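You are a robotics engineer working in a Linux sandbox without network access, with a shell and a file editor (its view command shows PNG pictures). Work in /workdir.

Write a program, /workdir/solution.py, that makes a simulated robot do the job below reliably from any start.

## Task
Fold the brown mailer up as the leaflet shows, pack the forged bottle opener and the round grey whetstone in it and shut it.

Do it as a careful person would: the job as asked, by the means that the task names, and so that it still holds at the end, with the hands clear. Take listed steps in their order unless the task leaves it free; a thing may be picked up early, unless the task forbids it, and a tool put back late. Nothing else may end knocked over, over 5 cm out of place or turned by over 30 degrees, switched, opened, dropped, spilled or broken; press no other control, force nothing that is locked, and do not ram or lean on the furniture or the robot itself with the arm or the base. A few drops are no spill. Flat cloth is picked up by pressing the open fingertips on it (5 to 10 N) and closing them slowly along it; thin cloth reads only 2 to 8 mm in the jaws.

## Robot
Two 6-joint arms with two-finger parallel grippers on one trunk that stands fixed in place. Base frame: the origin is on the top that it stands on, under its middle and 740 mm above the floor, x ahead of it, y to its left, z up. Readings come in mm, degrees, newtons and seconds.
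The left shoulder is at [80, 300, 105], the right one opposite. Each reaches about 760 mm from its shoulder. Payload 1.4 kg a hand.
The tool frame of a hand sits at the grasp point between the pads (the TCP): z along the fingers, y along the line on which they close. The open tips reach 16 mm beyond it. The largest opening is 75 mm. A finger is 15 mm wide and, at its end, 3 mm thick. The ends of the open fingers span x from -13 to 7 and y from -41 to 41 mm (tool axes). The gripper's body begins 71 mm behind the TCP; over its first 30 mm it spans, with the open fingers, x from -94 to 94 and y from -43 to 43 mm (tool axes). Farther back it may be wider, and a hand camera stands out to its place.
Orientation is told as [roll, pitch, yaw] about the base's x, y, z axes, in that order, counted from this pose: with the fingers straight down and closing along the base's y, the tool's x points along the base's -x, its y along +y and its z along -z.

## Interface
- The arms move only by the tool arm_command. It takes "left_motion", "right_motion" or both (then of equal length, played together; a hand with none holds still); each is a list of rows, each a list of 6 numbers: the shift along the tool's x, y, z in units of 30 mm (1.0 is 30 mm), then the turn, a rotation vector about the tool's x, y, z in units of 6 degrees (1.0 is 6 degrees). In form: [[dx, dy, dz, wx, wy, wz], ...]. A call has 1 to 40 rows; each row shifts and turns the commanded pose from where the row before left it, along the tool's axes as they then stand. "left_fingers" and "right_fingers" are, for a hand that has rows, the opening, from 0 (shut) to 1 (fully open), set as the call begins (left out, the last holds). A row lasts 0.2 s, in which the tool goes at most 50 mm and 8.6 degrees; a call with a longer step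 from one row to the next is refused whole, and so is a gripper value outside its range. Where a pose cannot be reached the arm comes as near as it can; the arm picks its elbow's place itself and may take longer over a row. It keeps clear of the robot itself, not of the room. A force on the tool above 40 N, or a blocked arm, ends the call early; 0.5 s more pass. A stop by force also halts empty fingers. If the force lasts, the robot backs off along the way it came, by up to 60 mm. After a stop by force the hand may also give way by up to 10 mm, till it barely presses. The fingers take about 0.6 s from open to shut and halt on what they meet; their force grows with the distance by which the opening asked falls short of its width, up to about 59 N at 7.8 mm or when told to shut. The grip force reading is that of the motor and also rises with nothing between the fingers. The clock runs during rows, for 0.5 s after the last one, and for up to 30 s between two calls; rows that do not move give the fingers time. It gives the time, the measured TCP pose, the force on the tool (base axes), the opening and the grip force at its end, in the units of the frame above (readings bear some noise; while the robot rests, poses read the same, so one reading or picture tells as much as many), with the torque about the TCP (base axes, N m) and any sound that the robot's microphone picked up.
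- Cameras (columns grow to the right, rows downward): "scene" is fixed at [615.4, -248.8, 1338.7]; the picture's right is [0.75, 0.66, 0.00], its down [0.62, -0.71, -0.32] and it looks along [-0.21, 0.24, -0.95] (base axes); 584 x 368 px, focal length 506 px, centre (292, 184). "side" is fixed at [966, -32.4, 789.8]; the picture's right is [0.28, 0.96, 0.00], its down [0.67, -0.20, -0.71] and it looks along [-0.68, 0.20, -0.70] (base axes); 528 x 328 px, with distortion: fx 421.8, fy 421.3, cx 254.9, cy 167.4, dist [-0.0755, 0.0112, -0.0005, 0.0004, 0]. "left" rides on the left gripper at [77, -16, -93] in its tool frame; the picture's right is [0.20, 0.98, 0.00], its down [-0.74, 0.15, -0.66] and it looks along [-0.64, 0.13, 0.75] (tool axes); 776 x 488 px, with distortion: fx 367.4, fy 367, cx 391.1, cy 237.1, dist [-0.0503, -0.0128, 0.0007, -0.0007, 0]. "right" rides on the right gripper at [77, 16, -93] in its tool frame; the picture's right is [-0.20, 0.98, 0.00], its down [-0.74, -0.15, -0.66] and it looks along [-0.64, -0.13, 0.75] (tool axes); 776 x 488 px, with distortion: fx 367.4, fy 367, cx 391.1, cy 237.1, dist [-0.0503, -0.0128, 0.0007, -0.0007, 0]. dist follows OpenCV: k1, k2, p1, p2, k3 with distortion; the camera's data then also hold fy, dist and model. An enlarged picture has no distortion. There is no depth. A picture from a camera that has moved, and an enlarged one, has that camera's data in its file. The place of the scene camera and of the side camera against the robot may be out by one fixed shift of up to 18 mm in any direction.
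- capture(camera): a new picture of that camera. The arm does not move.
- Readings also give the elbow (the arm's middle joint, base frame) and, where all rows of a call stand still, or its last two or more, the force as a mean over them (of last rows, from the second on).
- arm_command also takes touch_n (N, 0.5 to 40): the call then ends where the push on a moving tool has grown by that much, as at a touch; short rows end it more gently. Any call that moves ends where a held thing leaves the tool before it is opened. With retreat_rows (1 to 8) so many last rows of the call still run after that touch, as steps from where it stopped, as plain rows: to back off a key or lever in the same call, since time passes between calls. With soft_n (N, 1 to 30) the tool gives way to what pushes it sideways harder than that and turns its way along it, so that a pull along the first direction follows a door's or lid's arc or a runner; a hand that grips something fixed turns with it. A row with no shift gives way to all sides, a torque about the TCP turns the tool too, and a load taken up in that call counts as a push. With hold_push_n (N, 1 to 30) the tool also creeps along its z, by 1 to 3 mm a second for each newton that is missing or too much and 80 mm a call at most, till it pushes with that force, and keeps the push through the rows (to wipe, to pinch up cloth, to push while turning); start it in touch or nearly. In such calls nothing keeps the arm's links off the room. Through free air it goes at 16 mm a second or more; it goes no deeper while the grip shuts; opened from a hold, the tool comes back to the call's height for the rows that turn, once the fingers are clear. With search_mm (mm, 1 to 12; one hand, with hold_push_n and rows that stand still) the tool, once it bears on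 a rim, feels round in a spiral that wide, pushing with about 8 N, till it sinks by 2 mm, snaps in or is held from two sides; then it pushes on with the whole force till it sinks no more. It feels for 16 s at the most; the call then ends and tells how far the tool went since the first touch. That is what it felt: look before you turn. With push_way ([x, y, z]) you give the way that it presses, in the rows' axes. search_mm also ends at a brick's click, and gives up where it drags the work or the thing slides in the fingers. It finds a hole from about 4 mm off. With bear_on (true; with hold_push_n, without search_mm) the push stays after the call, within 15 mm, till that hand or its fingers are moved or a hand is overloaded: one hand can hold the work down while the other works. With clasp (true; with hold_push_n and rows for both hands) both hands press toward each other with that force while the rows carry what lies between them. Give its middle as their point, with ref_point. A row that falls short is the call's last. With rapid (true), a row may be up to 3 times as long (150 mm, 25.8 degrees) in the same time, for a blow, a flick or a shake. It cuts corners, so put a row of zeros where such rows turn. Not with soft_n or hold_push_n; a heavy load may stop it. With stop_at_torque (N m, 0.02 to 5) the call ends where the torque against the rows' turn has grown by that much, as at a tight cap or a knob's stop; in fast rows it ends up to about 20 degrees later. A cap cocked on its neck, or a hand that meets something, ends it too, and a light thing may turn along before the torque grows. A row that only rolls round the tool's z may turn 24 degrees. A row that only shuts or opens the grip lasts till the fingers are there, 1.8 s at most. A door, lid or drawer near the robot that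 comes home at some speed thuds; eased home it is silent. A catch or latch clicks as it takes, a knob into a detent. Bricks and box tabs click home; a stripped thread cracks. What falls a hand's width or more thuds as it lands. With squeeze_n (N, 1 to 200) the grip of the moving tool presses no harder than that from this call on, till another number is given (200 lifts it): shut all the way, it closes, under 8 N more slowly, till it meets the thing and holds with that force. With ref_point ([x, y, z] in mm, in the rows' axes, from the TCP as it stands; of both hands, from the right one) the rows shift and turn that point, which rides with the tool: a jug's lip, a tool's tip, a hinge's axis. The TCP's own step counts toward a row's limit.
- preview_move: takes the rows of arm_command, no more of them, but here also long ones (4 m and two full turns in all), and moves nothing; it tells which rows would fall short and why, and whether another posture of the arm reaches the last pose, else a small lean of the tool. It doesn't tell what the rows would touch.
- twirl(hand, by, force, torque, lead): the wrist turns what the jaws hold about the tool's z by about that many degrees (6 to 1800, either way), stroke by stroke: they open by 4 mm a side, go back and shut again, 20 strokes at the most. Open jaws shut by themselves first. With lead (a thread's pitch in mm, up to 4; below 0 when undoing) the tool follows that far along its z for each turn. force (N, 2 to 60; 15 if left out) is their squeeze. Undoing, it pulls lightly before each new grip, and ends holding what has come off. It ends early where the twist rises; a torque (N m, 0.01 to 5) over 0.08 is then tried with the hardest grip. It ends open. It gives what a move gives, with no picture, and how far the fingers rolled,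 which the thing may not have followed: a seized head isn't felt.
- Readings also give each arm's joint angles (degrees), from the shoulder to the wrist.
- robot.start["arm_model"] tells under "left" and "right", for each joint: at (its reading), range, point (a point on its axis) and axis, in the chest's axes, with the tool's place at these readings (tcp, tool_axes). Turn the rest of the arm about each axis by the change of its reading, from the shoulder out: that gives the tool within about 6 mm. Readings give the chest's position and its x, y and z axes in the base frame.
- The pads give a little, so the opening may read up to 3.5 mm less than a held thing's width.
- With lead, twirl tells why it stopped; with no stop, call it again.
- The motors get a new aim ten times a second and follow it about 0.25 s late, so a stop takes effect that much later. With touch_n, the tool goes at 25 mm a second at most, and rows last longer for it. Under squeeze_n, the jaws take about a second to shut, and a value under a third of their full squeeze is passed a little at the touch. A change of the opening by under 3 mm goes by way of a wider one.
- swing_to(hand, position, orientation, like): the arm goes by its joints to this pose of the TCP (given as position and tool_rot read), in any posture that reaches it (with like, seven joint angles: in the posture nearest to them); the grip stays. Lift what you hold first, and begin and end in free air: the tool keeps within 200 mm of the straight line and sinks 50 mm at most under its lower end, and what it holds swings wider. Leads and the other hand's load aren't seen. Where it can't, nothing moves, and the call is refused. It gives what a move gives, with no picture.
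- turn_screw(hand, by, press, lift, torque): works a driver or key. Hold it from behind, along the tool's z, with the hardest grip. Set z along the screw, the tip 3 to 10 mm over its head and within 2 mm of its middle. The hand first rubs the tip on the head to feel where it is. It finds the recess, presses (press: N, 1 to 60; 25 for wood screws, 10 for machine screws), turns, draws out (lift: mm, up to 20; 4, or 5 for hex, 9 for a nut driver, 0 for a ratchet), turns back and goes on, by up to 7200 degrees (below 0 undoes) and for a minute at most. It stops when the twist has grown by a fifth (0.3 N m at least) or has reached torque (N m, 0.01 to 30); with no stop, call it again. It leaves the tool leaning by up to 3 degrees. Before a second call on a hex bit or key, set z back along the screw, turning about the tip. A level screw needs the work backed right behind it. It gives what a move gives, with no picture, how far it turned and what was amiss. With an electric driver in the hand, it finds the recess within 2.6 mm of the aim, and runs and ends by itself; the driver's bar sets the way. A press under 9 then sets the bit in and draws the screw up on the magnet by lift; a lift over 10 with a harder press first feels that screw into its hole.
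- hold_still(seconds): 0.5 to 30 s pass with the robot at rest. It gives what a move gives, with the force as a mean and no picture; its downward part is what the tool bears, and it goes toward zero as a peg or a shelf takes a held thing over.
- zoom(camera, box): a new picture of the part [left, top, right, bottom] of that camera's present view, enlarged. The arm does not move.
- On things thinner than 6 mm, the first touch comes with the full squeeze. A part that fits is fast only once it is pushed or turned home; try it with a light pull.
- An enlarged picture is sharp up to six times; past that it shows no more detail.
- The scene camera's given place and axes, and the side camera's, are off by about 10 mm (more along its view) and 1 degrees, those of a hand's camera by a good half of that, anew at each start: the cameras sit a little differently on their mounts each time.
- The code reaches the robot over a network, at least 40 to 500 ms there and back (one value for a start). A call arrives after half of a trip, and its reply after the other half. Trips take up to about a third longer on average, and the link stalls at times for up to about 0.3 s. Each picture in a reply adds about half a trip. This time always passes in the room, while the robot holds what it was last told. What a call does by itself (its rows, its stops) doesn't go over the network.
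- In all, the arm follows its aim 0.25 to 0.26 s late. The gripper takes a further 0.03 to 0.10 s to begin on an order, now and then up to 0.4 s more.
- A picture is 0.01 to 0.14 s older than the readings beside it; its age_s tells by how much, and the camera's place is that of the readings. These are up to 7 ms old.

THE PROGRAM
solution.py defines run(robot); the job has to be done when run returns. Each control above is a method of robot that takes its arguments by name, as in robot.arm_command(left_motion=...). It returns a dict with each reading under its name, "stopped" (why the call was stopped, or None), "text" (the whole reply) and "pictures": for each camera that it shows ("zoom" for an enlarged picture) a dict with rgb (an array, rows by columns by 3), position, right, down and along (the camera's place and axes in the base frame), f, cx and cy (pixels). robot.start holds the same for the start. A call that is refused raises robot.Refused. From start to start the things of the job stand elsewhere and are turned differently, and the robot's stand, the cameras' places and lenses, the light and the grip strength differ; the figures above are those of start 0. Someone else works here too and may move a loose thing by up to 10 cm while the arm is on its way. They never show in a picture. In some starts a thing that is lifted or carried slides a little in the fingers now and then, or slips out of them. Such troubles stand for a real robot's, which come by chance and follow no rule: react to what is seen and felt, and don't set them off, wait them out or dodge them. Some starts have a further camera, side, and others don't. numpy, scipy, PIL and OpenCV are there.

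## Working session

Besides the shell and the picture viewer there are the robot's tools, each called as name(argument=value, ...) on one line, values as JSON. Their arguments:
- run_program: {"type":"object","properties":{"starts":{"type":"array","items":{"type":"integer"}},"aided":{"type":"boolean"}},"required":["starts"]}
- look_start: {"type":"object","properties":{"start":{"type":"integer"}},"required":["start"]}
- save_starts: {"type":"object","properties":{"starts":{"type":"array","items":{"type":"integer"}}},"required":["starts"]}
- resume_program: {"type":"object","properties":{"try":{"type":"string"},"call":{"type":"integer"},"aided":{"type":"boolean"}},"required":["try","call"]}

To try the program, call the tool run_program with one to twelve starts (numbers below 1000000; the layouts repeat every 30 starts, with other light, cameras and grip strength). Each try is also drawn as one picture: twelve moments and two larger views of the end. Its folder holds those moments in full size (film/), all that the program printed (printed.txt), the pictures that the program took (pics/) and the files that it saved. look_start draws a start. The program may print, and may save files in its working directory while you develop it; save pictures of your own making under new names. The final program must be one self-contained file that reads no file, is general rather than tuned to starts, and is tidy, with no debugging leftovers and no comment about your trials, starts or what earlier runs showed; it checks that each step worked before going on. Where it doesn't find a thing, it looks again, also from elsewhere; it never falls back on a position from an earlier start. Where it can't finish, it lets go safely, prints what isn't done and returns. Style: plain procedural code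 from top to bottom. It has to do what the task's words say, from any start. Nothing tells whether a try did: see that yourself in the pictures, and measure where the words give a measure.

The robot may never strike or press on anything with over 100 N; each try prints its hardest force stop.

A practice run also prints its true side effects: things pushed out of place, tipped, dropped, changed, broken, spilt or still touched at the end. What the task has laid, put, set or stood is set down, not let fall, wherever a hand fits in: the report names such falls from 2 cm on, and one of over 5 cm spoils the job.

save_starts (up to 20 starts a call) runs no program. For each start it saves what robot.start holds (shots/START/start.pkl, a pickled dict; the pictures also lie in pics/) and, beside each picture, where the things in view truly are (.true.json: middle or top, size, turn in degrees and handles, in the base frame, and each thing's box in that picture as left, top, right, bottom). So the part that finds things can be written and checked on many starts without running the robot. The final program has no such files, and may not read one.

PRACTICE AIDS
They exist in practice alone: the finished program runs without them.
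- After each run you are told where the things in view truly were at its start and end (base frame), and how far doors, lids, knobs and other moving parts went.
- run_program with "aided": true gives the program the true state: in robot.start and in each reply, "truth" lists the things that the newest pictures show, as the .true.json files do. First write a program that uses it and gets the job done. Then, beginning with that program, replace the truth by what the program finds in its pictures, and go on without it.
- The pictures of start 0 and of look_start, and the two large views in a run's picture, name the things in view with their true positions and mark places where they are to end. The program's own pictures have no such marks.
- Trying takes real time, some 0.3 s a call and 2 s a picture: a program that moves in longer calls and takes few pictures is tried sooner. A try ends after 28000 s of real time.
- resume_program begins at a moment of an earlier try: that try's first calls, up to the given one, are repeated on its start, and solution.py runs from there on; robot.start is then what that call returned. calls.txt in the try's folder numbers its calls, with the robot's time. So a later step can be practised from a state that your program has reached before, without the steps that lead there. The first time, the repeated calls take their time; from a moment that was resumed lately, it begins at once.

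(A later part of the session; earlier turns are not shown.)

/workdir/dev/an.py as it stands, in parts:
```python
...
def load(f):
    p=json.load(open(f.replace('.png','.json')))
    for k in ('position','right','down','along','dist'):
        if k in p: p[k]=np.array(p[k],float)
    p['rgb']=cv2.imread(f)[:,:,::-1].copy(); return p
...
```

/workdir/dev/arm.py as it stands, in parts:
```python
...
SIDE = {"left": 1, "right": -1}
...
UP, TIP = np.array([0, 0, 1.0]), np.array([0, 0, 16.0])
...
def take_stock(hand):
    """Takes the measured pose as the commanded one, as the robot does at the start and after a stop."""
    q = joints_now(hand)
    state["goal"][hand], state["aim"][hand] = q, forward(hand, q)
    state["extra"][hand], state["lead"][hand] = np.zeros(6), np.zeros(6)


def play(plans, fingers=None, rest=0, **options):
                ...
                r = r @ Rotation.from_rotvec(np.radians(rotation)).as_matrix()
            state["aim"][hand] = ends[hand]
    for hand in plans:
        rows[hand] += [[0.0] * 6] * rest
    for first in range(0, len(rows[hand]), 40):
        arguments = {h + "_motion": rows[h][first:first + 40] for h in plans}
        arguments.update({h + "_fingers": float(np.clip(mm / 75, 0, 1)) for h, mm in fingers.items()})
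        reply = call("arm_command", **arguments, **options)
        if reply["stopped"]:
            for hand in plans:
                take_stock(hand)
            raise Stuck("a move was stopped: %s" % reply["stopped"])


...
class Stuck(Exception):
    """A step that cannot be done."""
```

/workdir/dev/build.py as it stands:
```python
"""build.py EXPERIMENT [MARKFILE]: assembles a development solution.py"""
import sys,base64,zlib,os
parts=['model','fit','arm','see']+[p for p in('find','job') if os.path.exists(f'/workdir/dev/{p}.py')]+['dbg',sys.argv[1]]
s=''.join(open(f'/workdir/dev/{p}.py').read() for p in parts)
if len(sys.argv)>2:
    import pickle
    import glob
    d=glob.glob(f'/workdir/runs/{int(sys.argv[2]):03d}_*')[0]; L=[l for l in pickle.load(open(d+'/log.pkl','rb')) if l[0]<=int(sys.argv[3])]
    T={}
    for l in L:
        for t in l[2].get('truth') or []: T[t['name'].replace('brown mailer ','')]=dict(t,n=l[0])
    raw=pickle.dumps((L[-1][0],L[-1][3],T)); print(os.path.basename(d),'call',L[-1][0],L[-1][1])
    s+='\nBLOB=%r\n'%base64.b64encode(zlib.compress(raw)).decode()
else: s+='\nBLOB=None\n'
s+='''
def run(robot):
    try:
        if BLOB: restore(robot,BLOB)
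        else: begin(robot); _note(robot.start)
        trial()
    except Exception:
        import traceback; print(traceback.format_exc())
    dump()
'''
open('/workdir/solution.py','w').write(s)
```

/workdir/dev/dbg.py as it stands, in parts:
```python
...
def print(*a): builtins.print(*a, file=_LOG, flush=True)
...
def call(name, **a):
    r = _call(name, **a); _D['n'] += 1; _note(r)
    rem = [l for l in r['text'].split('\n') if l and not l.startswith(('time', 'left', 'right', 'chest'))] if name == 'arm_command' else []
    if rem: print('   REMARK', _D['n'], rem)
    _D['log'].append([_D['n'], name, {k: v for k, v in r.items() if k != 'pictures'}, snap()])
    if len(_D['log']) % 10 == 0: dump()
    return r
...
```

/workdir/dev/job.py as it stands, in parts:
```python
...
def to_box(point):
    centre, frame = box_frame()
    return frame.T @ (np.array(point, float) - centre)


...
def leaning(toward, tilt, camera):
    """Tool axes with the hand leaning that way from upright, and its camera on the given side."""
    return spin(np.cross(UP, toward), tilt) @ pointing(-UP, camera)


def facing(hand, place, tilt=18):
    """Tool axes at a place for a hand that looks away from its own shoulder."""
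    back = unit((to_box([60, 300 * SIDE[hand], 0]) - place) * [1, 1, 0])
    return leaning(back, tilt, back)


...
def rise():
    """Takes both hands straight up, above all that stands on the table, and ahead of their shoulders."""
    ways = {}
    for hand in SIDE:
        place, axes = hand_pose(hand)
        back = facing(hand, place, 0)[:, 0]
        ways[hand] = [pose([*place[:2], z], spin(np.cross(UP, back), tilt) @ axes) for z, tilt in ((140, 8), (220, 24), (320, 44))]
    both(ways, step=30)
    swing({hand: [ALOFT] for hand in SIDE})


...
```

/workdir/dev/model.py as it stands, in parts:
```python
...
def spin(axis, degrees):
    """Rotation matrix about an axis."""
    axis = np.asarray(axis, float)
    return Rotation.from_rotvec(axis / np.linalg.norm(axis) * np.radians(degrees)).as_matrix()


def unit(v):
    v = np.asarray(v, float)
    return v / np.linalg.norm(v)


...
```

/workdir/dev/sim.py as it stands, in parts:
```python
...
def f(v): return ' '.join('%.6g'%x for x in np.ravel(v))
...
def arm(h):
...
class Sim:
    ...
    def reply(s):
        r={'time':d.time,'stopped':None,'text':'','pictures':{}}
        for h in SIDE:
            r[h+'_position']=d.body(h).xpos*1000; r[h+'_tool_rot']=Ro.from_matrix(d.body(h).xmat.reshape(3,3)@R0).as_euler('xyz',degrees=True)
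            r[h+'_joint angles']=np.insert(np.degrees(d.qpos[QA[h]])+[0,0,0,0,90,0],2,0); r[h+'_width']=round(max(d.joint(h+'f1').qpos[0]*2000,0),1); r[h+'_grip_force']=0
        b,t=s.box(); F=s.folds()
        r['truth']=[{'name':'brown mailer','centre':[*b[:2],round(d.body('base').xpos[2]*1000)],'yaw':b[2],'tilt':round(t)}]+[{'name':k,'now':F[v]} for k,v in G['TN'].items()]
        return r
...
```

View /workdir/start0/pics/000_scene.png

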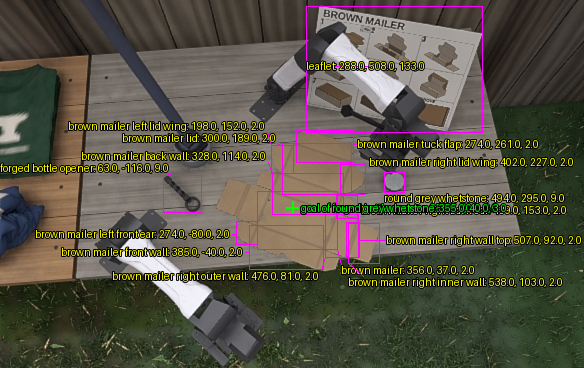

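```bash
cd /workdir; python3 - <<'E'
import re
s=open('dev/arm.py').read()
s=s.replace('''        if reply["stopped"]:
            for hand in plans:
                take_stock(hand)
            raise Stuck("a move was stopped: %s" % reply["stopped"])
''','''        if reply["stopped"] or "out of reach" in reply["text"]:
            for hand in plans:
                take_stock(hand)
            raise Stuck("a move was stopped: %s" % (reply["stopped"] or "out of reach"))
''')
open('dev/arm.py','w').write(s)
s=open('dev/dbg.py').read()
s=s.replace("not l.startswith(('time', 'left', 'right', 'chest'))","not l.startswith(('time', 'left_', 'right_', 'chest'))")
open('dev/dbg.py','w').write(s)
s=open('dev/job.py').read()
s=s.replace('''def facing(hand, place, tilt=18):
    """Tool axes at a place for a hand that looks away from its own shoulder."""
    back = unit((to_box([60, 300 * SIDE[hand], 0]) - place) * [1, 1, 0])
    return leaning(back, tilt, back)''','''def facing(hand, place, tilt=14, roll=55):
    """Tool axes at a place for a hand that leans toward its own shoulder, its camera rolled aside."""
    back = unit((to_box([60, 300 * SIDE[hand], 0]) - place) * [1, 1, 0])
    return leaning(back, tilt, spin(UP, -roll * SIDE[hand]) @ back)''')
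s=s.replace("back = facing(hand, place, 0)[:, 0]","back = facing(hand, place, 0, 0)[:, 0]")
open('dev/job.py','w').write(s)
E
python3 - <<'E'
import pickle
L=pickle.load(open('/workdir/runs/023_start28/log.pkl','rb'))
for n,name,r,s in L:
    if 'out of reach' in r.get('text',''): print(r['text']); break
lay=pickle.load(open('/workdir/tmp/lay.pkl','rb'))
print(type(lay)); 
for k in sorted(lay): print(k, lay[k])
E
python3 dev/build.py e11; python3 dev/sim.py 356 37 20 | tail -30
```

```text
time: 8.0
left_position: [232.2, 86.7, 59.3]
left_tool_rot: [-0.7, -17.4, -50.5]
left_contact_force: [1.2, 0.0, 1.3]
left_torque: [0.01, -0.01, 0.01]
left_width: 74.9
left_grip_force: 0.1
left_joint angles: [50.6, -4.1, 0.0, 123.2, 43.5, 89.3, 0.2]
left_elbow: [59.3, 301.2, 369.9]
right_position: [139.2, -137.6, 83.7]
right_tool_rot: [-0.1, -20.3, 63.5]
right_contact_force: [0.9, 0.3, 0.1]
right_torque: [0.02, 0.03, -0.05]
right_width: 75.0
right_grip_force: 0.0
right_joint angles: [64.1, -30.3, 0.0, 136.0, 54.0, 90.3, 0.6]
right_elbow: [9.2, -400.0, 335.0]
right hand out of reach, approached as far as the arm can: row 16 (row 16: the arm would meet the robot's body; short by 26.0 mm and 4.0 degrees)
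left joints allow a turn about the tool's z of: [120.0, -120.0]
right joints allow a turn about the tool's z of: [120.0, 0.0]
chest position: [-0.0, 0.1, 105.1]
chest axes: [[1.0, 0.0, 0.0], [0.0, 1.0, 0.0], [0.0, 0.0, 1.0]]
<class 'dict'>
0 {'brown mailer': {'name': 'brown mailer', 'centre': [356.0, 37.0, 2.0], 'size': [196.0, 105.0, 3.0], 'yaw': 20.0, 'tilt': 0, 'foot_top_z': [0.0, 3.0], 'box': [-54, -65, 121, 146]}, 'forged bottle opener': {'name': 'forged bottle opener', 'centre': [63.0, -116.0, 9.0], 'size': [133.0, 42.0, 17.0], 'yaw': -3.0, 'tilt': 0, 'foot_top_z': [0.0, 17.0]}, 'brown mailer inside': {'name': 'brown mailer inside', 'top': [355.0, 40.0, 3.0], 'size': [152.0, 78.0], 'yaw': 20.0}, 'round grey whetstone': {'name': 'round grey whetstone', 'centre': [494.0, 295.0, 9.0], 'size': [55.0, 55.0, 17.0], 'yaw': 43.0, 'tilt': 0, 'foot_top_z': [0.0, 17.0], 'box': [328, 213, 404, 282]}, 'brown mailer right lid wing': {'name': 'brown mailer right lid wing', 'centre': [402.0, 227.0, 2.0], 'handles': [[417.0, 244.0, 2.0]], 'moves': 'turns', 'axis': [0.35, -0.94, 0.0], 'pivot': [382.0, 218.0, 2.0], 'now': 0.0, 'shut_open': [90.0, 0.0], 'box': [183, 52, 348, 149]}, 'brown mailer tuck flap': {'name': 'brown mailer tuck flap', 'centre': [274.0, 261.0, 2.0], 'handles': [[267.0, 278.0, 2.0]], 'moves': 'turns', 'axis': [0.94, 0.35, 0.0], 'pivot': [283.0, 237.0, 2.0], 'now': -0.0, 'shut_open': [90.0, 0.0], 'box': [336, -83, 462, 40]}, 'brown mailer lid': {'name': 'brown mailer lid', 'centre': [300.0, 189.0, 2.0], 'moves': 'turns', 'axis': [0.94, 0.35, 0.0], 'pivot': [318.0, 141.0, 2.0], 'now': -0.0, 'shut_open': [90.0, 0.0], 'box': [108, -83, 363, 81]}, 'brown mailer right back ear': {'name': 'brown mailer right back ear', 'centre': [439.0, 153.0, 2.0], 'handles': [[457.0,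 156.0, 2.0]], 'moves': 'turns', 'axis': [0.35, -0.94, 0.0], 'pivot': [417.0, 147.0, 2.0], 'now': 0.0, 'shut_open': [90.0, 0.0], 'box': [100, 91, 201, 176]}, 'brown mailer back wall': {'name': 'brown mailer back wall', 'centre': [328.0, 114.0, 2.0], 'moves': 'turns', 'axis': [0.94, 0.35, 0.0], 'pivot': [338.0, 86.0, 2.0], 'now': -0.0, 'shut_open': [90.0, 0.0], 'box': [-1, -75, 199, 115]}, 'leaflet': {'name': 'leaflet', 'centre': [288.0, 508.0, 133.0], 'size': [420.0, 193.0, 265.0], 'yaw': 28.0, 'tilt': 0, 'foot_top_z': [0.0, 265.0], 'box': [600, -73, 804, 498]}, 'brown mailer right outer wall': {'name': 'brown mailer right outer wall', 'centre': [476.0, 81.0, 2.0], 'moves': 'turns', 'axis': [0.35, -0.94, 0.0], 'pivot': [449.0, 71.0, 2.0], 'now': -0.0, 'shut_open': [90.0, 0.0], 'box': [-23, 109, 155, 212]}, 'brown mailer right wall top': {'name': 'brown mailer right wall top', 'centre': [507.0, 92.0, 2.0], 'moves': 'turns', 'axis': [0.35, -0.94, 0.0], 'pivot': [504.0, 91.0, 2.0], 'now': 0.0, 'shut_open': [90.0, 0.0], 'box': [33, 195, 152, 217]}, 'brown mailer right inner wall': {'name': 'brown mailer right inner wall', 'centre': [538.0, 103.0, 2.0], 'handles': [[558.0, 111.0, 2.0]], 'moves': 'turns', 'axis': [0.35, -0.94, 0.0], 'pivot': [510.0, 93.0, 2.0], 'now': 0.0, 'shut_open': [90.0, 0.0], 'box': [38, 201, 185, 272]}, 'brown mailer left lid wing': {'name': 'brown mailer left lid wing', 'centre': [198.0, 152.0, 2.0], 'handles': [[175.0, 154.0, 2.0]], 'moves': 'turns', 'axis': [-0.35, 0.94, 0.0], 'pivot': [219.0, 157.0, 2.0], 'now': 0.0, 'shut_open': [90.0, 0.0]}, 'brown mailer left front ear': {'name': 'brown mailer left front ear', 'centre': [274.0, -80.0, 2.0], 'handles': [[256.0, -82.0, 2.0]], 'moves': 'turns', 'axis': [-0.35, 0.94, 0.0], 'pivot': [296.0, -74.0, 2.0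], 'now': -0.0, 'shut_open': [90.0, 0.0]}, 'brown mailer front wall': {'name': 'brown mailer front wall', 'centre': [385.0, -40.0, 2.0], 'moves': 'turns', 'axis': [-0.94, -0.35, 0.0], 'pivot': [375.0, -13.0, 2.0], 'now': -0.0, 'shut_open': [90.0, 0.0], 'box': [-54, 79, -15, 149]}}
2 {'brown mailer': {'name': 'brown mailer', 'centre': [375.0, 115.0, 2.0], 'size': [196.0, 105.0, 3.0], 'yaw': 79.0, 'tilt': 0, 'foot_top_z': [0.0, 3.0], 'box': [-57, -80, 263, 179]}, 'forged bottle opener': {'name': 'forged bottle opener', 'centre': [114.0, -110.0, 9.0], 'size': [133.0, 42.0, 17.0], 'yaw': 117.0, 'tilt': 0, 'foot_top_z': [0.0, 17.0]}, 'brown mailer inside': {'name': 'brown mailer inside', 'top': [371.0, 116.0, 3.0], 'size': [152.0, 78.0], 'yaw': 79.0}, 'round grey whetstone': {'name': 'round grey whetstone', 'centre': [602.0, 342.0, 9.0], 'size': [55.0, 55.0, 17.0], 'yaw': -89.0, 'tilt': 0, 'foot_top_z': [0.0, 17.0], 'box': [383, 316, 444, 366]}, 'brown mailer right inner wall': {'name': 'brown mailer right inner wall', 'centre': [412.0, 305.0, 2.0], 'handles': [[416.0, 326.0, 2.0]], 'moves': 'turns', 'axis': [0.98, -0.19, 0.0], 'pivot': [406.0, 277.0, 2.0], 'now': 0.0, 'shut_open': [90.0, 0.0], 'box': [340, 33, 487, 212]}, 'brown mailer right wall top': {'name': 'brown mailer right wall top', 'centre': [406.0, 273.0, 2.0], 'moves': 'turns', 'axis': [0.98, -0.19, 0.0], 'pivot': [405.0, 270.0, 2.0], 'now': 0.0, 'shut_open': [90.0, 0.0], 'box': [331, 29, 390, 192]}, 'brown mailer right outer wall': {'name': 'brown mailer right outer wall', 'centre': [399.0, 241.0, 2.0], 'moves': 'turns', 'axis': [0.98, -0.19, 0.0], 'pivot': [394.0, 212.0, 2.0], 'now': -0.0, 'shut_open': [90.0, 0.0], 'box': [238, -22, 380, 194]}, 'brown mailer right back ear': {'name': 'brown mailer right back ear',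 'centre': [318.0, 247.0, 2.0], 'handles': [[325.0, 263.0, 2.0]], 'moves': 'turns', 'axis': [0.98, -0.19, 0.0], 'pivot': [312.0, 224.0, 2.0], 'now': 0.0, 'shut_open': [90.0, 0.0], 'box': [252, -83, 375, 5]}, 'brown mailer right front ear': {'name': 'brown mailer right front ear', 'centre': [477.0, 216.0, 2.0], 'handles': [[476.0, 234.0, 2.0]], 'moves': 'turns', 'axis': [0.98, -0.19, 0.0], 'pivot': [474.0, 193.0, 2.0], 'now': -0.0, 'shut_open': [90.0, 0.0], 'box': [228, 168, 307, 235]}, 'brown mailer right lid wing': {'name': 'brown mailer right lid wing', 'centre': [236.0, 253.0, 2.0], 'handles': [[229.0, 275.0, 2.0]], 'moves': 'turns', 'axis': [0.98, -0.19, 0.0], 'pivot': [234.0, 231.0, 2.0], 'now': 0.0, 'shut_open': [90.0, 0.0]}, 'brown mailer back wall': {'name': 'brown mailer back wall', 'centre': [294.0, 131.0, 2.0], 'moves': 'turns', 'axis': [0.19, 0.98, 0.0], 'pivot': [323.0, 125.0, 2.0], 'now': -0.0, 'shut_open': [90.0, 0.0], 'box': [98, -80, 260, -9]}, 'brown mailer front wall': {'name': 'brown mailer front wall', 'centre': [455.0, 100.0, 2.0], 'moves': 'turns', 'axis': [-0.19, -0.98, 0.0], 'pivot': [427.0, 105.0, 2.0], 'now': -0.0, 'shut_open': [90.0, 0.0], 'box': [-60, 63, 236, 236]}, 'brown mailer left inner wall': {'name': 'brown mailer left inner wall', 'centre': [338.0, -74.0, 2.0], 'handles': [[334.0, -95.0, 2.0]], 'moves': 'turns', 'axis': [-0.98, 0.19, 0.0], 'pivot': [344.0, -46.0, 2.0], 'now': 0.0, 'shut_open': [90.0, 0.0]}, 'brown mailer lid': {'name': 'brown mailer lid', 'centre': [215.0, 146.0, 2.0], 'moves': 'turns', 'axis': [0.19, 0.98, 0.0], 'pivot': [266.0, 137.0, 2.0], 'now': -0.0, 'shut_open': [90.0, 0.0]}, 'leaflet': {'name': 'leaflet', 'centre': [359.0, 562.0, 133.0], 'size': [420.0, 193.0, 265.0], 'yaw': 32.0, 'tilt': 0, 'foot_top_z': [0.0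, 265.0], 'box': [642, -67, 808, 482]}, 'brown mailer left wall top': {'name': 'brown mailer left wall top', 'centre': [344.0, -42.0, 2.0], 'moves': 'turns', 'axis': [-0.98, 0.19, 0.0], 'pivot': [345.0, -39.0, 2.0], 'now': 0.0, 'shut_open': [90.0, 0.0]}}
3 {'brown mailer': {'name': 'brown mailer', 'centre': [362.0, 213.0, 2.0], 'size': [196.0, 105.0, 3.0], 'yaw': 75.0, 'tilt': 0, 'foot_top_z': [0.0, 3.0], 'box': [58, -82, 483, 172]}, 'forged bottle opener': {'name': 'forged bottle opener', 'centre': [224.0, -74.0, 9.0], 'size': [133.0, 42.0, 17.0], 'yaw': -151.0, 'tilt': 0, 'foot_top_z': [0.0, 17.0]}, 'brown mailer inside': {'name': 'brown mailer inside', 'top': [358.0, 214.0, 3.0], 'size': [152.0, 78.0], 'yaw': 75.0}, 'round grey whetstone': {'name': 'round grey whetstone', 'centre': [612.0, 291.0, 9.0], 'size': [55.0, 55.0, 17.0], 'yaw': -126.0, 'tilt': 0, 'foot_top_z': [0.0, 17.0], 'box': [310, 308, 371, 358]}, 'brown mailer right outer wall': {'name': 'brown mailer right outer wall', 'centre': [396.0, 336.0, 2.0], 'moves': 'turns', 'axis': [0.96, -0.26, 0.0], 'pivot': [388.0, 308.0, 2.0], 'now': -0.0, 'shut_open': [90.0, 0.0], 'box': [384, 8, 572, 209]}, 'brown mailer right front ear': {'name': 'brown mailer right front ear', 'centre': [471.0, 305.0, 2.0], 'handles': [[472.0, 323.0, 2.0]], 'moves': 'turns', 'axis': [0.96, -0.26, 0.0], 'pivot': [467.0, 283.0, 2.0], 'now': -0.0, 'shut_open': [90.0, 0.0], 'box': [344, 169, 436, 238]}, 'brown mailer right wall top': {'name': 'brown mailer right wall top', 'centre': [404.0, 368.0, 2.0], 'moves': 'turns', 'axis': [0.96, -0.26, 0.0], 'pivot': [403.0, 365.0, 2.0], 'now': 0.0, 'shut_open': [90.0, 0.0], 'box': [460, 72, 573, 208]}, 'brown mailer right back ear': {'name': 'brown mailer right back ear', 'centre': [315.0, 348.0,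 2.0], 'handles': [[324.0, 364.0, 2.0]], 'moves': 'turns', 'axis': [0.96, -0.26, 0.0], 'pivot': [307.0, 326.0, 2.0], 'now': 0.0, 'shut_open': [90.0, 0.0], 'box': [476, -82, 606, 48]}, 'brown mailer right inner wall': {'name': 'brown mailer right inner wall', 'centre': [413.0, 399.0, 2.0], 'handles': [[418.0, 420.0, 2.0]], 'moves': 'turns', 'axis': [0.96, -0.26, 0.0], 'pivot': [405.0, 371.0, 2.0], 'now': 0.0, 'shut_open': [90.0, 0.0], 'box': [468, 78, 637, 236]}, 'brown mailer front wall': {'name': 'brown mailer front wall', 'centre': [441.0, 191.0, 2.0], 'moves': 'turns', 'axis': [-0.26, -0.96, 0.0], 'pivot': [412.0, 199.0, 2.0], 'now': -0.0, 'shut_open': [90.0, 0.0], 'box': [66, 7, 380, 230]}, 'brown mailer back wall': {'name': 'brown mailer back wall', 'centre': [282.0, 235.0, 2.0], 'moves': 'turns', 'axis': [0.26, 0.96, 0.0], 'pivot': [311.0, 227.0, 2.0], 'now': -0.0, 'shut_open': [90.0, 0.0], 'box': [337, -83, 530, 6]}, 'brown mailer right lid wing': {'name': 'brown mailer right lid wing', 'centre': [233.0, 361.0, 2.0], 'handles': [[229.0, 383.0, 2.0]], 'moves': 'turns', 'axis': [0.96, -0.26, 0.0], 'pivot': [230.0, 339.0, 2.0], 'now': 0.0, 'shut_open': [90.0, 0.0]}, 'brown mailer lid': {'name': 'brown mailer lid', 'centre': [205.0, 256.0, 2.0], 'moves': 'turns', 'axis': [0.26, 0.96, 0.0], 'pivot': [254.0, 242.0, 2.0], 'now': -0.0, 'shut_open': [90.0, 0.0]}, 'brown mailer left outer wall': {'name': 'brown mailer left outer wall', 'centre': [328.0, 89.0, 2.0], 'moves': 'turns', 'axis': [-0.96, 0.26, 0.0], 'pivot': [336.0, 118.0, 2.0], 'now': -0.0, 'shut_open': [90.0, 0.0], 'box': [-19, -58, 87, 40]}, 'brown mailer left front ear': {'name': 'brown mailer left front ear', 'centre': [408.0, 78.0, 2.0], 'handles': [[400.0, 62.0, 2.0]], 'moves': 'turns', 'axis': [-0.96, 0.26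, 0.0], 'pivot': [416.0, 100.0, 2.0], 'now': -0.0, 'shut_open': [90.0, 0.0], 'box': [-9, -17, 86, 116]}, 'brown mailer left back ear': {'name': 'brown mailer left back ear', 'centre': [253.0, 121.0, 2.0], 'handles': [[252.0, 103.0, 2.0]], 'moves': 'turns', 'axis': [-0.96, 0.26, 0.0], 'pivot': [257.0, 143.0, 2.0], 'now': 0.0, 'shut_open': [90.0, 0.0]}}
4 {'brown mailer': {'name': 'brown mailer', 'centre': [171.0, -89.0, 2.0], 'size': [196.0, 105.0, 3.0], 'yaw': 83.0, 'tilt': 0, 'foot_top_z': [0.0, 3.0]}, 'forged bottle opener': {'name': 'forged bottle opener', 'centre': [152.0, -447.0, 9.0], 'size': [133.0, 42.0, 17.0], 'yaw': 9.0, 'tilt': 0, 'foot_top_z': [0.0, 17.0]}, 'brown mailer inside': {'name': 'brown mailer inside', 'top': [167.0, -88.0, 3.0], 'size': [152.0, 78.0], 'yaw': 83.0}, 'round grey whetstone': {'name': 'round grey whetstone', 'centre': [24.0, 115.0, 9.0], 'size': [55.0, 55.0, 17.0], 'yaw': 121.0, 'tilt': 0, 'foot_top_z': [0.0, 17.0]}, 'brown mailer left front ear': {'name': 'brown mailer left front ear', 'centre': [237.0, -216.0, 2.0], 'handles': [[231.0, -233.0, 2.0]], 'moves': 'turns', 'axis': [-0.99, 0.12, 0.0], 'pivot': [242.0, -193.0, 2.0], 'now': -0.0, 'shut_open': [90.0, 0.0]}, 'brown mailer front wall': {'name': 'brown mailer front wall', 'centre': [252.0, -99.0, 2.0], 'moves': 'turns', 'axis': [-0.12, -0.99, 0.0], 'pivot': [223.0, -95.0, 2.0], 'now': -0.0, 'shut_open': [90.0, 0.0]}, 'brown mailer left inner wall': {'name': 'brown mailer left inner wall', 'centre': [148.0, -281.0, 2.0], 'handles': [[146.0, -302.0, 2.0]], 'moves': 'turns', 'axis': [-0.99, 0.12, 0.0], 'pivot': [152.0, -252.0, 2.0], 'now': 0.0, 'shut_open': [90.0, 0.0]}, 'brown mailer left wall top': {'name': 'brown mailer left wall top', 'centre': [152.0, -249.0, 2.0], 'moves': 'turns',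 'axis': [-0.99, 0.12, 0.0], 'pivot': [152.0, -245.0, 2.0], 'now': 0.0, 'shut_open': [90.0, 0.0]}, 'brown mailer left outer wall': {'name': 'brown mailer left outer wall', 'centre': [156.0, -216.0, 2.0], 'moves': 'turns', 'axis': [-0.99, 0.12, 0.0], 'pivot': [159.0, -187.0, 2.0], 'now': -0.0, 'shut_open': [90.0, 0.0]}, 'brown mailer right inner wall': {'name': 'brown mailer right inner wall', 'centre': [194.0, 103.0, 2.0], 'handles': [[197.0, 124.0, 2.0]], 'moves': 'turns', 'axis': [0.99, -0.12, 0.0], 'pivot': [191.0, 74.0, 2.0], 'now': 0.0, 'shut_open': [90.0, 0.0]}, 'brown mailer right wall top': {'name': 'brown mailer right wall top', 'centre': [191.0, 71.0, 2.0], 'moves': 'turns', 'axis': [0.99, -0.12, 0.0], 'pivot': [190.0, 67.0, 2.0], 'now': 0.0, 'shut_open': [90.0, 0.0]}, 'brown mailer right front ear': {'name': 'brown mailer right front ear', 'centre': [265.0, 18.0, 2.0], 'handles': [[264.0, 36.0, 2.0]], 'moves': 'turns', 'axis': [0.99, -0.12, 0.0], 'pivot': [265.0, -5.0, 2.0], 'now': -0.0, 'shut_open': [90.0, 0.0]}, 'brown mailer right outer wall': {'name': 'brown mailer right outer wall', 'centre': [187.0, 38.0, 2.0], 'moves': 'turns', 'axis': [0.99, -0.12, 0.0], 'pivot': [183.0, 9.0, 2.0], 'now': -0.0, 'shut_open': [90.0, 0.0]}, 'brown mailer left back ear': {'name': 'brown mailer left back ear', 'centre': [77.0, -196.0, 2.0], 'handles': [[79.0, -214.0, 2.0]], 'moves': 'turns', 'axis': [-0.99, 0.12, 0.0], 'pivot': [78.0, -173.0, 2.0], 'now': 0.0, 'shut_open': [90.0, 0.0]}, 'brown mailer back wall': {'name': 'brown mailer back wall', 'centre': [90.0, -79.0, 2.0], 'moves': 'turns', 'axis': [0.12, 0.99, 0.0], 'pivot': [119.0, -83.0, 2.0], 'now': -0.0, 'shut_open': [90.0, 0.0]}, 'brown mailer right back ear': {'name': 'brown mailer right back ear', 'centre': [105.0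, 38.0, 2.0], 'handles': [[111.0, 55.0, 2.0]], 'moves': 'turns', 'axis': [0.99, -0.12, 0.0], 'pivot': [100.0, 15.0, 2.0], 'now': 0.0, 'shut_open': [90.0, 0.0]}}
< truncated lines 28-48 >
....0, 337.0, 2.0], 'handles': [[187.0, 358.0, 2.0]], 'moves': 'turns', 'axis': [0.99, 0.13, 0.0], 'pivot': [193.0, 308.0, 2.0], 'now': 0.0, 'shut_open': [90.0, 0.0]}, 'brown mailer left front ear': {'name': 'brown mailer left front ear', 'centre': [309.0, 39.0, 2.0], 'handles': [[307.0, 21.0, 2.0]], 'moves': 'turns', 'axis': [-0.99, -0.13, 0.0], 'pivot': [308.0, 62.0, 2.0], 'now': -0.0, 'shut_open': [90.0, 0.0]}, 'brown mailer right back ear': {'name': 'brown mailer right back ear', 'centre': [119.0, 252.0, 2.0], 'handles': [[120.0, 270.0, 2.0]], 'moves': 'turns', 'axis': [0.99, 0.13, 0.0], 'pivot': [120.0, 229.0, 2.0], 'now': 0.0, 'shut_open': [90.0, 0.0]}, 'brown mailer left inner wall': {'name': 'brown mailer left inner wall', 'centre': [238.0, -46.0, 2.0], 'handles': [[241.0, -67.0, 2.0]], 'moves': 'turns', 'axis': [-0.99, -0.13, 0.0], 'pivot': [234.0, -18.0, 2.0], 'now': 0.0, 'shut_open': [90.0, 0.0]}, 'brown mailer back wall': {'name': 'brown mailer back wall', 'centre': [132.0, 135.0, 2.0], 'moves': 'turns', 'axis': [-0.13, 0.99, 0.0], 'pivot': [162.0, 139.0, 2.0], 'now': -0.0, 'shut_open': [90.0, 0.0]}, 'brown mailer left outer wall': {'name': 'brown mailer left outer wall', 'centre': [230.0, 18.0, 2.0], 'moves': 'turns', 'axis': [-0.99, -0.13, 0.0], 'pivot': [226.0, 48.0, 2.0], 'now': -0.0, 'shut_open': [90.0, 0.0]}, 'brown mailer left wall top': {'name': 'brown mailer left wall top', 'centre': [234.0, -14.0, 2.0], 'moves': 'turns', 'axis': [-0.99, -0.13, 0.0], 'pivot': [234.0, -11.0, 2.0], 'now': 0.0, 'shut_open': [90.0, 0.0]}, 'brown mailer right lid wing': {'name': 'brown mailer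 right lid wing', 'centre': [38.0, 232.0, 2.0], 'handles': [[26.0, 251.0, 2.0]], 'moves': 'turns', 'axis': [0.99, 0.13, 0.0], 'pivot': [43.0, 211.0, 2.0], 'now': 0.0, 'shut_open': [90.0, 0.0]}}
28 {'brown mailer': {'name': 'brown mailer', 'centre': [217.0, -16.0, 2.0], 'size': [196.0, 105.0, 3.0], 'yaw': 111.0, 'tilt': 0, 'foot_top_z': [0.0, 3.0]}, 'forged bottle opener': {'name': 'forged bottle opener', 'centre': [267.0, -305.0, 9.0], 'size': [133.0, 42.0, 17.0], 'yaw': 65.0, 'tilt': 0, 'foot_top_z': [0.0, 17.0]}, 'brown mailer inside': {'name': 'brown mailer inside', 'top': [214.0, -17.0, 3.0], 'size': [152.0, 78.0], 'yaw': 111.0}, 'round grey whetstone': {'name': 'round grey whetstone', 'centre': [241.0, 286.0, 9.0], 'size': [55.0, 55.0, 17.0], 'yaw': -154.0, 'tilt': 0, 'foot_top_z': [0.0, 17.0]}, 'brown mailer left inner wall': {'name': 'brown mailer left inner wall', 'centre': [288.0, -195.0, 2.0], 'handles': [[296.0, -215.0, 2.0]], 'moves': 'turns', 'axis': [-0.93, -0.37, 0.0], 'pivot': [278.0, -168.0, 2.0], 'now': 0.0, 'shut_open': [90.0, 0.0]}, 'brown mailer left wall top': {'name': 'brown mailer left wall top', 'centre': [276.0, -165.0, 2.0], 'moves': 'turns', 'axis': [-0.93, -0.37, 0.0], 'pivot': [275.0, -162.0, 2.0], 'now': 0.0, 'shut_open': [90.0, 0.0]}, 'brown mailer left outer wall': {'name': 'brown mailer left outer wall', 'centre': [264.0, -135.0, 2.0], 'moves': 'turns', 'axis': [-0.93, -0.37, 0.0], 'pivot': [253.0, -107.0, 2.0], 'now': -0.0, 'shut_open': [90.0, 0.0]}, 'brown mailer left front ear': {'name': 'brown mailer left front ear', 'centre': [336.0, -96.0, 2.0], 'handles': [[338.0, -114.0, 2.0]], 'moves': 'turns', 'axis': [-0.93, -0.37, 0.0], 'pivot': [329.0, -74.0, 2.0], 'now': -0.0, 'shut_open': [90.0, 0.0]}, 'brown mailer right front ear': {'name':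 'brown mailer right front ear', 'centre': [249.0, 123.0, 2.0], 'handles': [[239.0, 138.0, 2.0]], 'moves': 'turns', 'axis': [0.93, 0.37, 0.0], 'pivot': [260.0, 103.0, 2.0], 'now': -0.0, 'shut_open': [90.0, 0.0]}, 'brown mailer left back ear': {'name': 'brown mailer left back ear', 'centre': [186.0, -155.0, 2.0], 'handles': [[196.0, -170.0, 2.0]], 'moves': 'turns', 'axis': [-0.93, -0.37, 0.0], 'pivot': [175.0, -134.0, 2.0], 'now': 0.0, 'shut_open': [90.0, 0.0]}, 'brown mailer right inner wall': {'name': 'brown mailer right inner wall', 'centre': [147.0, 164.0, 2.0], 'handles': [[139.0, 184.0, 2.0]], 'moves': 'turns', 'axis': [0.93, 0.37, 0.0], 'pivot': [157.0, 137.0, 2.0], 'now': 0.0, 'shut_open': [90.0, 0.0]}, 'brown mailer right wall top': {'name': 'brown mailer right wall top', 'centre': [159.0, 134.0, 2.0], 'moves': 'turns', 'axis': [0.93, 0.37, 0.0], 'pivot': [160.0, 131.0, 2.0], 'now': 0.0, 'shut_open': [90.0, 0.0]}, 'brown mailer right outer wall': {'name': 'brown mailer right outer wall', 'centre': [171.0, 103.0, 2.0], 'moves': 'turns', 'axis': [0.93, 0.37, 0.0], 'pivot': [181.0, 76.0, 2.0], 'now': -0.0, 'shut_open': [90.0, 0.0]}, 'brown mailer front wall': {'name': 'brown mailer front wall', 'centre': [294.0, 14.0, 2.0], 'moves': 'turns', 'axis': [0.37, -0.93, 0.0], 'pivot': [266.0, 3.0, 2.0], 'now': -0.0, 'shut_open': [90.0, 0.0]}, 'brown mailer left lid wing': {'name': 'brown mailer left lid wing', 'centre': [106.0, -176.0, 2.0], 'handles': [[104.0, -199.0, 2.0]], 'moves': 'turns', 'axis': [-0.93, -0.37, 0.0], 'pivot': [100.0, -156.0, 2.0], 'now': 0.0, 'shut_open': [90.0, 0.0]}, 'brown mailer back wall': {'name': 'brown mailer back wall', 'centre': [141.0, -46.0, 2.0], 'moves': 'turns', 'axis': [-0.37, 0.93, 0.0], 'pivot': [169.0, -35.0, 2.0], 'now': -0.0, 'shut_open':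 [90.0, 0.0]}}
31 {'brown mailer': {'name': 'brown mailer', 'centre': [319.0, 193.0, 2.0], 'size': [196.0, 105.0, 3.0], 'yaw': 92.0, 'tilt': 0, 'foot_top_z': [0.0, 3.0]}, 'forged bottle opener': {'name': 'forged bottle opener', 'centre': [277.0, -117.0, 9.0], 'size': [133.0, 42.0, 17.0], 'yaw': -133.0, 'tilt': 0, 'foot_top_z': [0.0, 17.0]}, 'brown mailer inside': {'name': 'brown mailer inside', 'top': [315.0, 193.0, 3.0], 'size': [152.0, 78.0], 'yaw': 92.0}, 'round grey whetstone': {'name': 'round grey whetstone', 'centre': [605.0, 325.0, 9.0], 'size': [55.0, 55.0, 17.0], 'yaw': 26.0, 'tilt': 0, 'foot_top_z': [0.0, 17.0]}, 'leaflet': {'name': 'leaflet', 'centre': [260.0, 577.0, 133.0], 'size': [420.0, 193.0, 265.0], 'yaw': 39.0, 'tilt': 0, 'foot_top_z': [0.0, 265.0], 'box': [-7, -82, 464, 558]}, 'brown mailer right inner wall': {'name': 'brown mailer right inner wall', 'centre': [310.0, 386.0, 2.0], 'handles': [[310.0, 407.0, 2.0]], 'moves': 'turns', 'axis': [1.0, 0.04, 0.0], 'pivot': [312.0, 357.0, 2.0], 'now': 0.0, 'shut_open': [90.0, 0.0]}, 'brown mailer left inner wall': {'name': 'brown mailer left inner wall', 'centre': [327.0, 0.0, 2.0], 'handles': [[328.0, -21.0, 2.0]], 'moves': 'turns', 'axis': [-1.0, -0.04, 0.0], 'pivot': [326.0, 29.0, 2.0], 'now': 0.0, 'shut_open': [90.0, 0.0]}, 'brown mailer right wall top': {'name': 'brown mailer right wall top', 'centre': [312.0, 354.0, 2.0], 'moves': 'turns', 'axis': [1.0, 0.04, 0.0], 'pivot': [312.0, 350.0, 2.0], 'now': 0.0, 'shut_open': [90.0, 0.0]}, 'brown mailer right lid wing': {'name': 'brown mailer right lid wing', 'centre': [151.0, 294.0, 2.0], 'handles': [[140.0, 314.0, 2.0]], 'moves': 'turns', 'axis': [1.0, 0.04, 0.0], 'pivot': [154.0, 273.0, 2.0], 'now': 0.0, 'shut_open': [90.0, 0.0], 'box': [-46, 74, -38, 95]},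 'brown mailer left wall top': {'name': 'brown mailer left wall top', 'centre': [326.0, 32.0, 2.0], 'moves': 'turns', 'axis': [-1.0, -0.04, 0.0], 'pivot': [326.0, 36.0, 2.0], 'now': 0.0, 'shut_open': [90.0, 0.0]}, 'brown mailer right back ear': {'name': 'brown mailer right back ear', 'centre': [233.0, 307.0, 2.0], 'handles': [[236.0, 325.0, 2.0]], 'moves': 'turns', 'axis': [1.0, 0.04, 0.0], 'pivot': [232.0, 284.0, 2.0], 'now': 0.0, 'shut_open': [90.0, 0.0]}, 'brown mailer right outer wall': {'name': 'brown mailer right outer wall', 'centre': [313.0, 321.0, 2.0], 'moves': 'turns', 'axis': [1.0, 0.04, 0.0], 'pivot': [315.0, 291.0, 2.0], 'now': -0.0, 'shut_open': [90.0, 0.0]}, 'brown mailer left outer wall': {'name': 'brown mailer left outer wall', 'centre': [324.0, 65.0, 2.0], 'moves': 'turns', 'axis': [-1.0, -0.04, 0.0], 'pivot': [323.0, 95.0, 2.0], 'now': -0.0, 'shut_open': [90.0, 0.0]}, 'brown mailer left front ear': {'name': 'brown mailer left front ear', 'centre': [404.0, 79.0, 2.0], 'handles': [[401.0, 61.0, 2.0]], 'moves': 'turns', 'axis': [-1.0, -0.04, 0.0], 'pivot': [406.0, 102.0, 2.0], 'now': -0.0, 'shut_open': [90.0, 0.0]}, 'brown mailer left back ear': {'name': 'brown mailer left back ear', 'centre': [243.0, 72.0, 2.0], 'handles': [[248.0, 54.0, 2.0]], 'moves': 'turns', 'axis': [-1.0, -0.04, 0.0], 'pivot': [240.0, 95.0, 2.0], 'now': 0.0, 'shut_open': [90.0, 0.0]}, 'brown mailer right front ear': {'name': 'brown mailer right front ear', 'centre': [394.0, 314.0, 2.0], 'handles': [[390.0, 332.0, 2.0]], 'moves': 'turns', 'axis': [1.0, 0.04, 0.0], 'pivot': [397.0, 291.0, 2.0], 'now': -0.0, 'shut_open': [90.0, 0.0]}}
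35 {'brown mailer': {'name': 'brown mailer', 'centre': [401.0, 87.0, 2.0], 'size': [196.0, 105.0, 3.0], 'yaw': 63.0, 'tilt': 0, 'foot_top_z': [0.0, 3.0]}, 'forged bottle opener': {'name': 'forged bottle opener', 'centre': [151.0, -169.0, 9.0], 'size': [133.0, 42.0, 17.0], 'yaw': 68.0, 'tilt': 0, 'foot_top_z': [0.0, 17.0]}, 'brown mailer inside': {'name': 'brown mailer inside', 'top': [397.0, 89.0, 3.0], 'size': [152.0, 78.0], 'yaw': 63.0}, 'round grey whetstone': {'name': 'round grey whetstone', 'centre': [581.0, 455.0, 9.0], 'size': [55.0, 55.0, 17.0], 'yaw': 81.0, 'tilt': 0, 'foot_top_z': [0.0, 17.0]}, 'leaflet': {'name': 'leaflet', 'centre': [358.0, 576.0, 133.0], 'size': [420.0, 193.0, 265.0], 'yaw': 35.0, 'tilt': 0, 'foot_top_z': [0.0, 265.0], 'box': [-24, -32, 421, 559]}, 'brown mailer left inner wall': {'name': 'brown mailer left inner wall', 'centre': [314.0, -85.0, 2.0], 'handles': [[304.0, -104.0, 2.0]], 'moves': 'turns', 'axis': [-0.89, 0.45, 0.0], 'pivot': [327.0, -60.0, 2.0], 'now': 0.0, 'shut_open': [90.0, 0.0]}, 'brown mailer left front ear': {'name': 'brown mailer left front ear', 'centre': [420.0, -55.0, 2.0], 'handles': [[408.0, -69.0, 2.0]], 'moves': 'turns', 'axis': [-0.89, 0.45, 0.0], 'pivot': [432.0, -35.0, 2.0], 'now': -0.0, 'shut_open': [90.0, 0.0]}, 'brown mailer left wall top': {'name': 'brown mailer left wall top', 'centre': [328.0, -57.0, 2.0], 'moves': 'turns', 'axis': [-0.89, 0.45, 0.0], 'pivot': [330.0, -53.0, 2.0], 'now': 0.0, 'shut_open': [90.0, 0.0]}, 'brown mailer left outer wall': {'name': 'brown mailer left outer wall', 'centre': [343.0, -27.0, 2.0], 'moves': 'turns', 'axis': [-0.89, 0.45, 0.0], 'pivot': [357.0, -1.0, 2.0], 'now': -0.0, 'shut_open': [90.0, 0.0]}, 'brown mailer left back ear': {'name': 'brown mailer left back ear', 'centre':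 [276.0, 18.0, 2.0], 'handles': [[271.0, 1.0, 2.0]], 'moves': 'turns', 'axis': [-0.89, 0.45, 0.0], 'pivot': [284.0, 40.0, 2.0], 'now': 0.0, 'shut_open': [90.0, 0.0]}, 'brown mailer front wall': {'name': 'brown mailer front wall', 'centre': [474.0, 50.0, 2.0], 'moves': 'turns', 'axis': [-0.45, -0.89, 0.0], 'pivot': [448.0, 63.0, 2.0], 'now': -0.0, 'shut_open': [90.0, 0.0]}, 'brown mailer left lid wing': {'name': 'brown mailer left lid wing', 'centre': [207.0, 63.0, 2.0], 'handles': [[188.0, 50.0, 2.0]], 'moves': 'turns', 'axis': [-0.89, 0.45, 0.0], 'pivot': [218.0, 82.0, 2.0], 'now': 0.0, 'shut_open': [90.0, 0.0]}, 'brown mailer right lid wing': {'name': 'brown mailer right lid wing', 'centre': [305.0, 257.0, 2.0], 'handles': [[304.0, 280.0, 2.0]], 'moves': 'turns', 'axis': [0.89, -0.45, 0.0], 'pivot': [297.0, 237.0, 2.0], 'now': 0.0, 'shut_open': [90.0, 0.0]}, 'brown mailer back wall': {'name': 'brown mailer back wall', 'centre': [328.0, 124.0, 2.0], 'moves': 'turns', 'axis': [0.45, 0.89, 0.0], 'pivot': [354.0, 111.0, 2.0], 'now': -0.0, 'shut_open': [90.0, 0.0]}}
41 {'brown mailer': {'name': 'brown mailer', 'centre': [404.0, 100.0, 2.0], 'size': [196.0, 105.0, 3.0], 'yaw': 67.0, 'tilt': 0, 'foot_top_z': [0.0, 3.0]}, 'forged bottle opener': {'name': 'forged bottle opener', 'centre': [126.0, -35.0, 9.0], 'size': [133.0, 42.0, 17.0], 'yaw': -125.0, 'tilt': 0, 'foot_top_z': [0.0, 17.0]}, 'brown mailer inside': {'name': 'brown mailer inside', 'top': [401.0, 102.0, 3.0], 'size': [152.0, 78.0], 'yaw': 67.0}, 'round grey whetstone': {'name': 'round grey whetstone', 'centre': [508.0, 405.0, 9.0], 'size': [55.0, 55.0, 17.0], 'yaw': 149.0, 'tilt': 0, 'foot_top_z': [0.0, 17.0]}, 'leaflet': {'name': 'leaflet', 'centre': [312.0, 566.0, 133.0], 'size': [420.0, 193.0, 265.0], 'yaw': 44.0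, 'tilt': 0, 'foot_top_z': [0.0, 265.0], 'box': [-17, -51, 474, 557]}, 'brown mailer left inner wall': {'name': 'brown mailer left inner wall', 'centre': [328.0, -77.0, 2.0], 'handles': [[320.0, -97.0, 2.0]], 'moves': 'turns', 'axis': [-0.92, 0.39, 0.0], 'pivot': [340.0, -51.0, 2.0], 'now': 0.0, 'shut_open': [90.0, 0.0]}, 'brown mailer left wall top': {'name': 'brown mailer left wall top', 'centre': [341.0, -48.0, 2.0], 'moves': 'turns', 'axis': [-0.92, 0.39, 0.0], 'pivot': [342.0, -44.0, 2.0], 'now': 0.0, 'shut_open': [90.0, 0.0]}, 'brown mailer left front ear': {'name': 'brown mailer left front ear', 'centre': [432.0, -40.0, 2.0], 'handles': [[421.0, -54.0, 2.0]], 'moves': 'turns', 'axis': [-0.92, 0.39, 0.0], 'pivot': [443.0, -20.0, 2.0], 'now': -0.0, 'shut_open': [90.0, 0.0]}, 'brown mailer left outer wall': {'name': 'brown mailer left outer wall', 'centre': [354.0, -17.0, 2.0], 'moves': 'turns', 'axis': [-0.92, 0.39, 0.0], 'pivot': [366.0, 10.0, 2.0], 'now': -0.0, 'shut_open': [90.0, 0.0]}, 'brown mailer left back ear': {'name': 'brown mailer left back ear', 'centre': [284.0, 24.0, 2.0], 'handles': [[280.0, 6.0, 2.0]], 'moves': 'turns', 'axis': [-0.92, 0.39, 0.0], 'pivot': [291.0, 46.0, 2.0], 'now': 0.0, 'shut_open': [90.0, 0.0]}, 'brown mailer front wall': {'name': 'brown mailer front wall', 'centre': [479.0, 68.0, 2.0], 'moves': 'turns', 'axis': [-0.39, -0.92, 0.0], 'pivot': [453.0, 80.0, 2.0], 'now': -0.0, 'shut_open': [90.0, 0.0]}, 'brown mailer right lid wing': {'name': 'brown mailer right lid wing', 'centre': [298.0, 264.0, 2.0], 'handles': [[296.0, 287.0, 2.0]], 'moves': 'turns', 'axis': [0.92, -0.39, 0.0], 'pivot': [291.0, 244.0, 2.0], 'now': 0.0, 'shut_open': [90.0, 0.0]}, 'brown mailer left lid wing': {'name': 'brown mailer left lid wing', 'centre': [212.0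, 65.0, 2.0], 'handles': [[194.0, 50.0, 2.0]], 'moves': 'turns', 'axis': [-0.92, 0.39, 0.0], 'pivot': [222.0, 84.0, 2.0], 'now': 0.0, 'shut_open': [90.0, 0.0]}}
risen #2 t4 L [138.  229.6 362.9] z [0.75, -0.27, -0.6] w 75.0 dq [ 0.  -0.1  0.   0.   0.  -0. ] R [ -67.2 -334.2  362.9] z [0.75, -0.27, -0.6] w 75.0 dq [ 0.  -0.1  0.   0.   0.  -0. ] | box [356  36  19] 1 0 
slid #11 t20 | box [237 -24  18] 1 0 
slid #20 t37 | box [198 -24 -27] 1 0 
   SIM HIT {'left wrist motor/right wrist motor': np.float64(47.6)}
slid #28 t49 | box [176   8 -83] 1 0 
slid #36 t59 | box [226  14 -89] 1 0 
MARK placed 36
 sim 59 s, real 6 s
```

```bash
cd /workdir; sed -i 's/def facing(hand, place, tilt=14, roll=55)/def facing(hand, place, tilt=22, roll=60)/' dev/job.py; python3 - <<'E'
import pickle
lay=pickle.load(open('/workdir/tmp/lay.pkl','rb'))
for k in sorted(lay):
    L=lay[k]; f=lambda n:(' '.join('%4d'%v for v in [*L[n]['centre'][:2],L[n]['yaw']]) if n in L else ' '*14)
    print('%2d'%k,'box',f('brown mailer'),'| op',f('forged bottle opener'),'| st',f('round grey whetstone'),'| lf',f('leaflet'))
E
python3 dev/build.py e11; for a in "356 37 20" "375 115 79" "217 -16 111"; do python3 dev/sim.py $a | grep -v risen; done
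```

```text
 0 box  356   37   20 | op   63 -116   -3 | st  494  295   43 | lf  288  508   28
 2 box  375  115   79 | op  114 -110  117 | st  602  342  -89 | lf  359  562   32
 3 box  362  213   75 | op  224  -74 -151 | st  612  291 -126 | lf               
 4 box  171  -89   83 | op  152 -447    9 | st   24  115  121 | lf               
 6 box  234  378  -75 | op  413  656   22 | st   62   95  -84 | lf  348   -7 -146
 7 box  328    0   33 | op  111 -176  -59 | st  532  331  -74 | lf  281  509   28
 8 box  461  159   38 | op  163 -116 -122 | st  681  385   21 | lf  281  515   28
 9 box  398  142   10 | op  176  -64   61 | st  644  386 -168 | lf  269  511   42
10 box  395  111   63 | op  168   24  -69 | st  652  352   17 | lf  389  589   30
12 box  401   96   72 | op  184  -88   12 | st  621  354  -30 | lf  362  529   26
13 box  399  119   68 | op  159 -190 -161 | st  631  230   73 | lf  307  572   29
14 box  406   73   26 | op   61  -53   45 | st  652  276   -3 | lf  396  588   59
15 box  394  160   73 | op  173  -46  122 | st  584  440 -143 | lf  268  588   43
16 box  193  226   93 | op  180 -188 -104 | st   81  469  105 | lf               
17 box  186    3   74 | op  228 -311 -116 | st  188  446  -30 | lf               
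18 box  133 -148    7 | op  215 -399   -2 | st  150  164 -168 | lf               
19 box  313  119  -96 | op  209 -138    3 | st  703  391  -40 | lf               
20 box  213   68  165 | op   20 -147   89 | st  482  346  -72 | lf  238  552   47
21 box  210 -157  102 | op   47 -572  -84 | st  169  132  -23 | lf               
22 box  405  160   46 | op  181 -115 -111 | st  496  382  129 | lf               
23 box  358  116   22 | op  153  -24  120 | st  680  334  178 | lf  369  616   48
24 box  369  148  116 | op  166 -114  142 | st  588  267  -44 | lf               
25 box  344 -461   63 | op   -6 -162 -120 | st  471 -649   -4 | lf               
26 box  181   28   66 | op  218 -428 -115 | st  204  360  132 | lf               
27 box  214  145   97 | op  207 -113  154 | st   52  494   24 | lf               
28 box  217  -16  111 | op  267 -305   65 | st  241  286 -154 | lf               
31 box  319  193   92 | op  277 -117 -133 | st  605  325   26 | lf  260  577   39
35 box  401   87   63 | op  151 -169   68 | st  581  455   81 | lf  358  576   35
41 box  404  100   67 | op  126  -35 -125 | st  508  405  149 | lf  312  566   44
slid #11 t20 | box [236 -25  18] 1 0 
slid #20 t35 | box [199 -22 -29] 1 0 
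slid #28 t48 | box [179  10 -83] 1 0 
slid #36 t58 | box [228  15 -89] 1 0 
MARK placed 36
 sim 58 s, real 6 s
slid #11 t20 | box [262   8  77] 1 0 
slid #20 t35 | box [238 -21  27] 1 0 
slid #28 t48 | box [203 -24 -23] 1 0 
slid #36 t61 | box [178   9 -83] 1 0 
slid #44 t71 | box [228  15 -89] 1 0 
MARK placed 44
 sim 71 s, real 8 s
slid #11 t20 | box [230  51 159] 1 0 
slid #19 t32 | box [ 200   53 -152] 1 0 
slid #27 t45 | box [178  19 -96] 1 0 
slid #35 t55 | box [228  15 -90] 1 0 
MARK placed 35
 sim 55 s, real 6 s
```

```bash
cd /workdir; python3 dev/build.py e12
```

```text
(no output)
```

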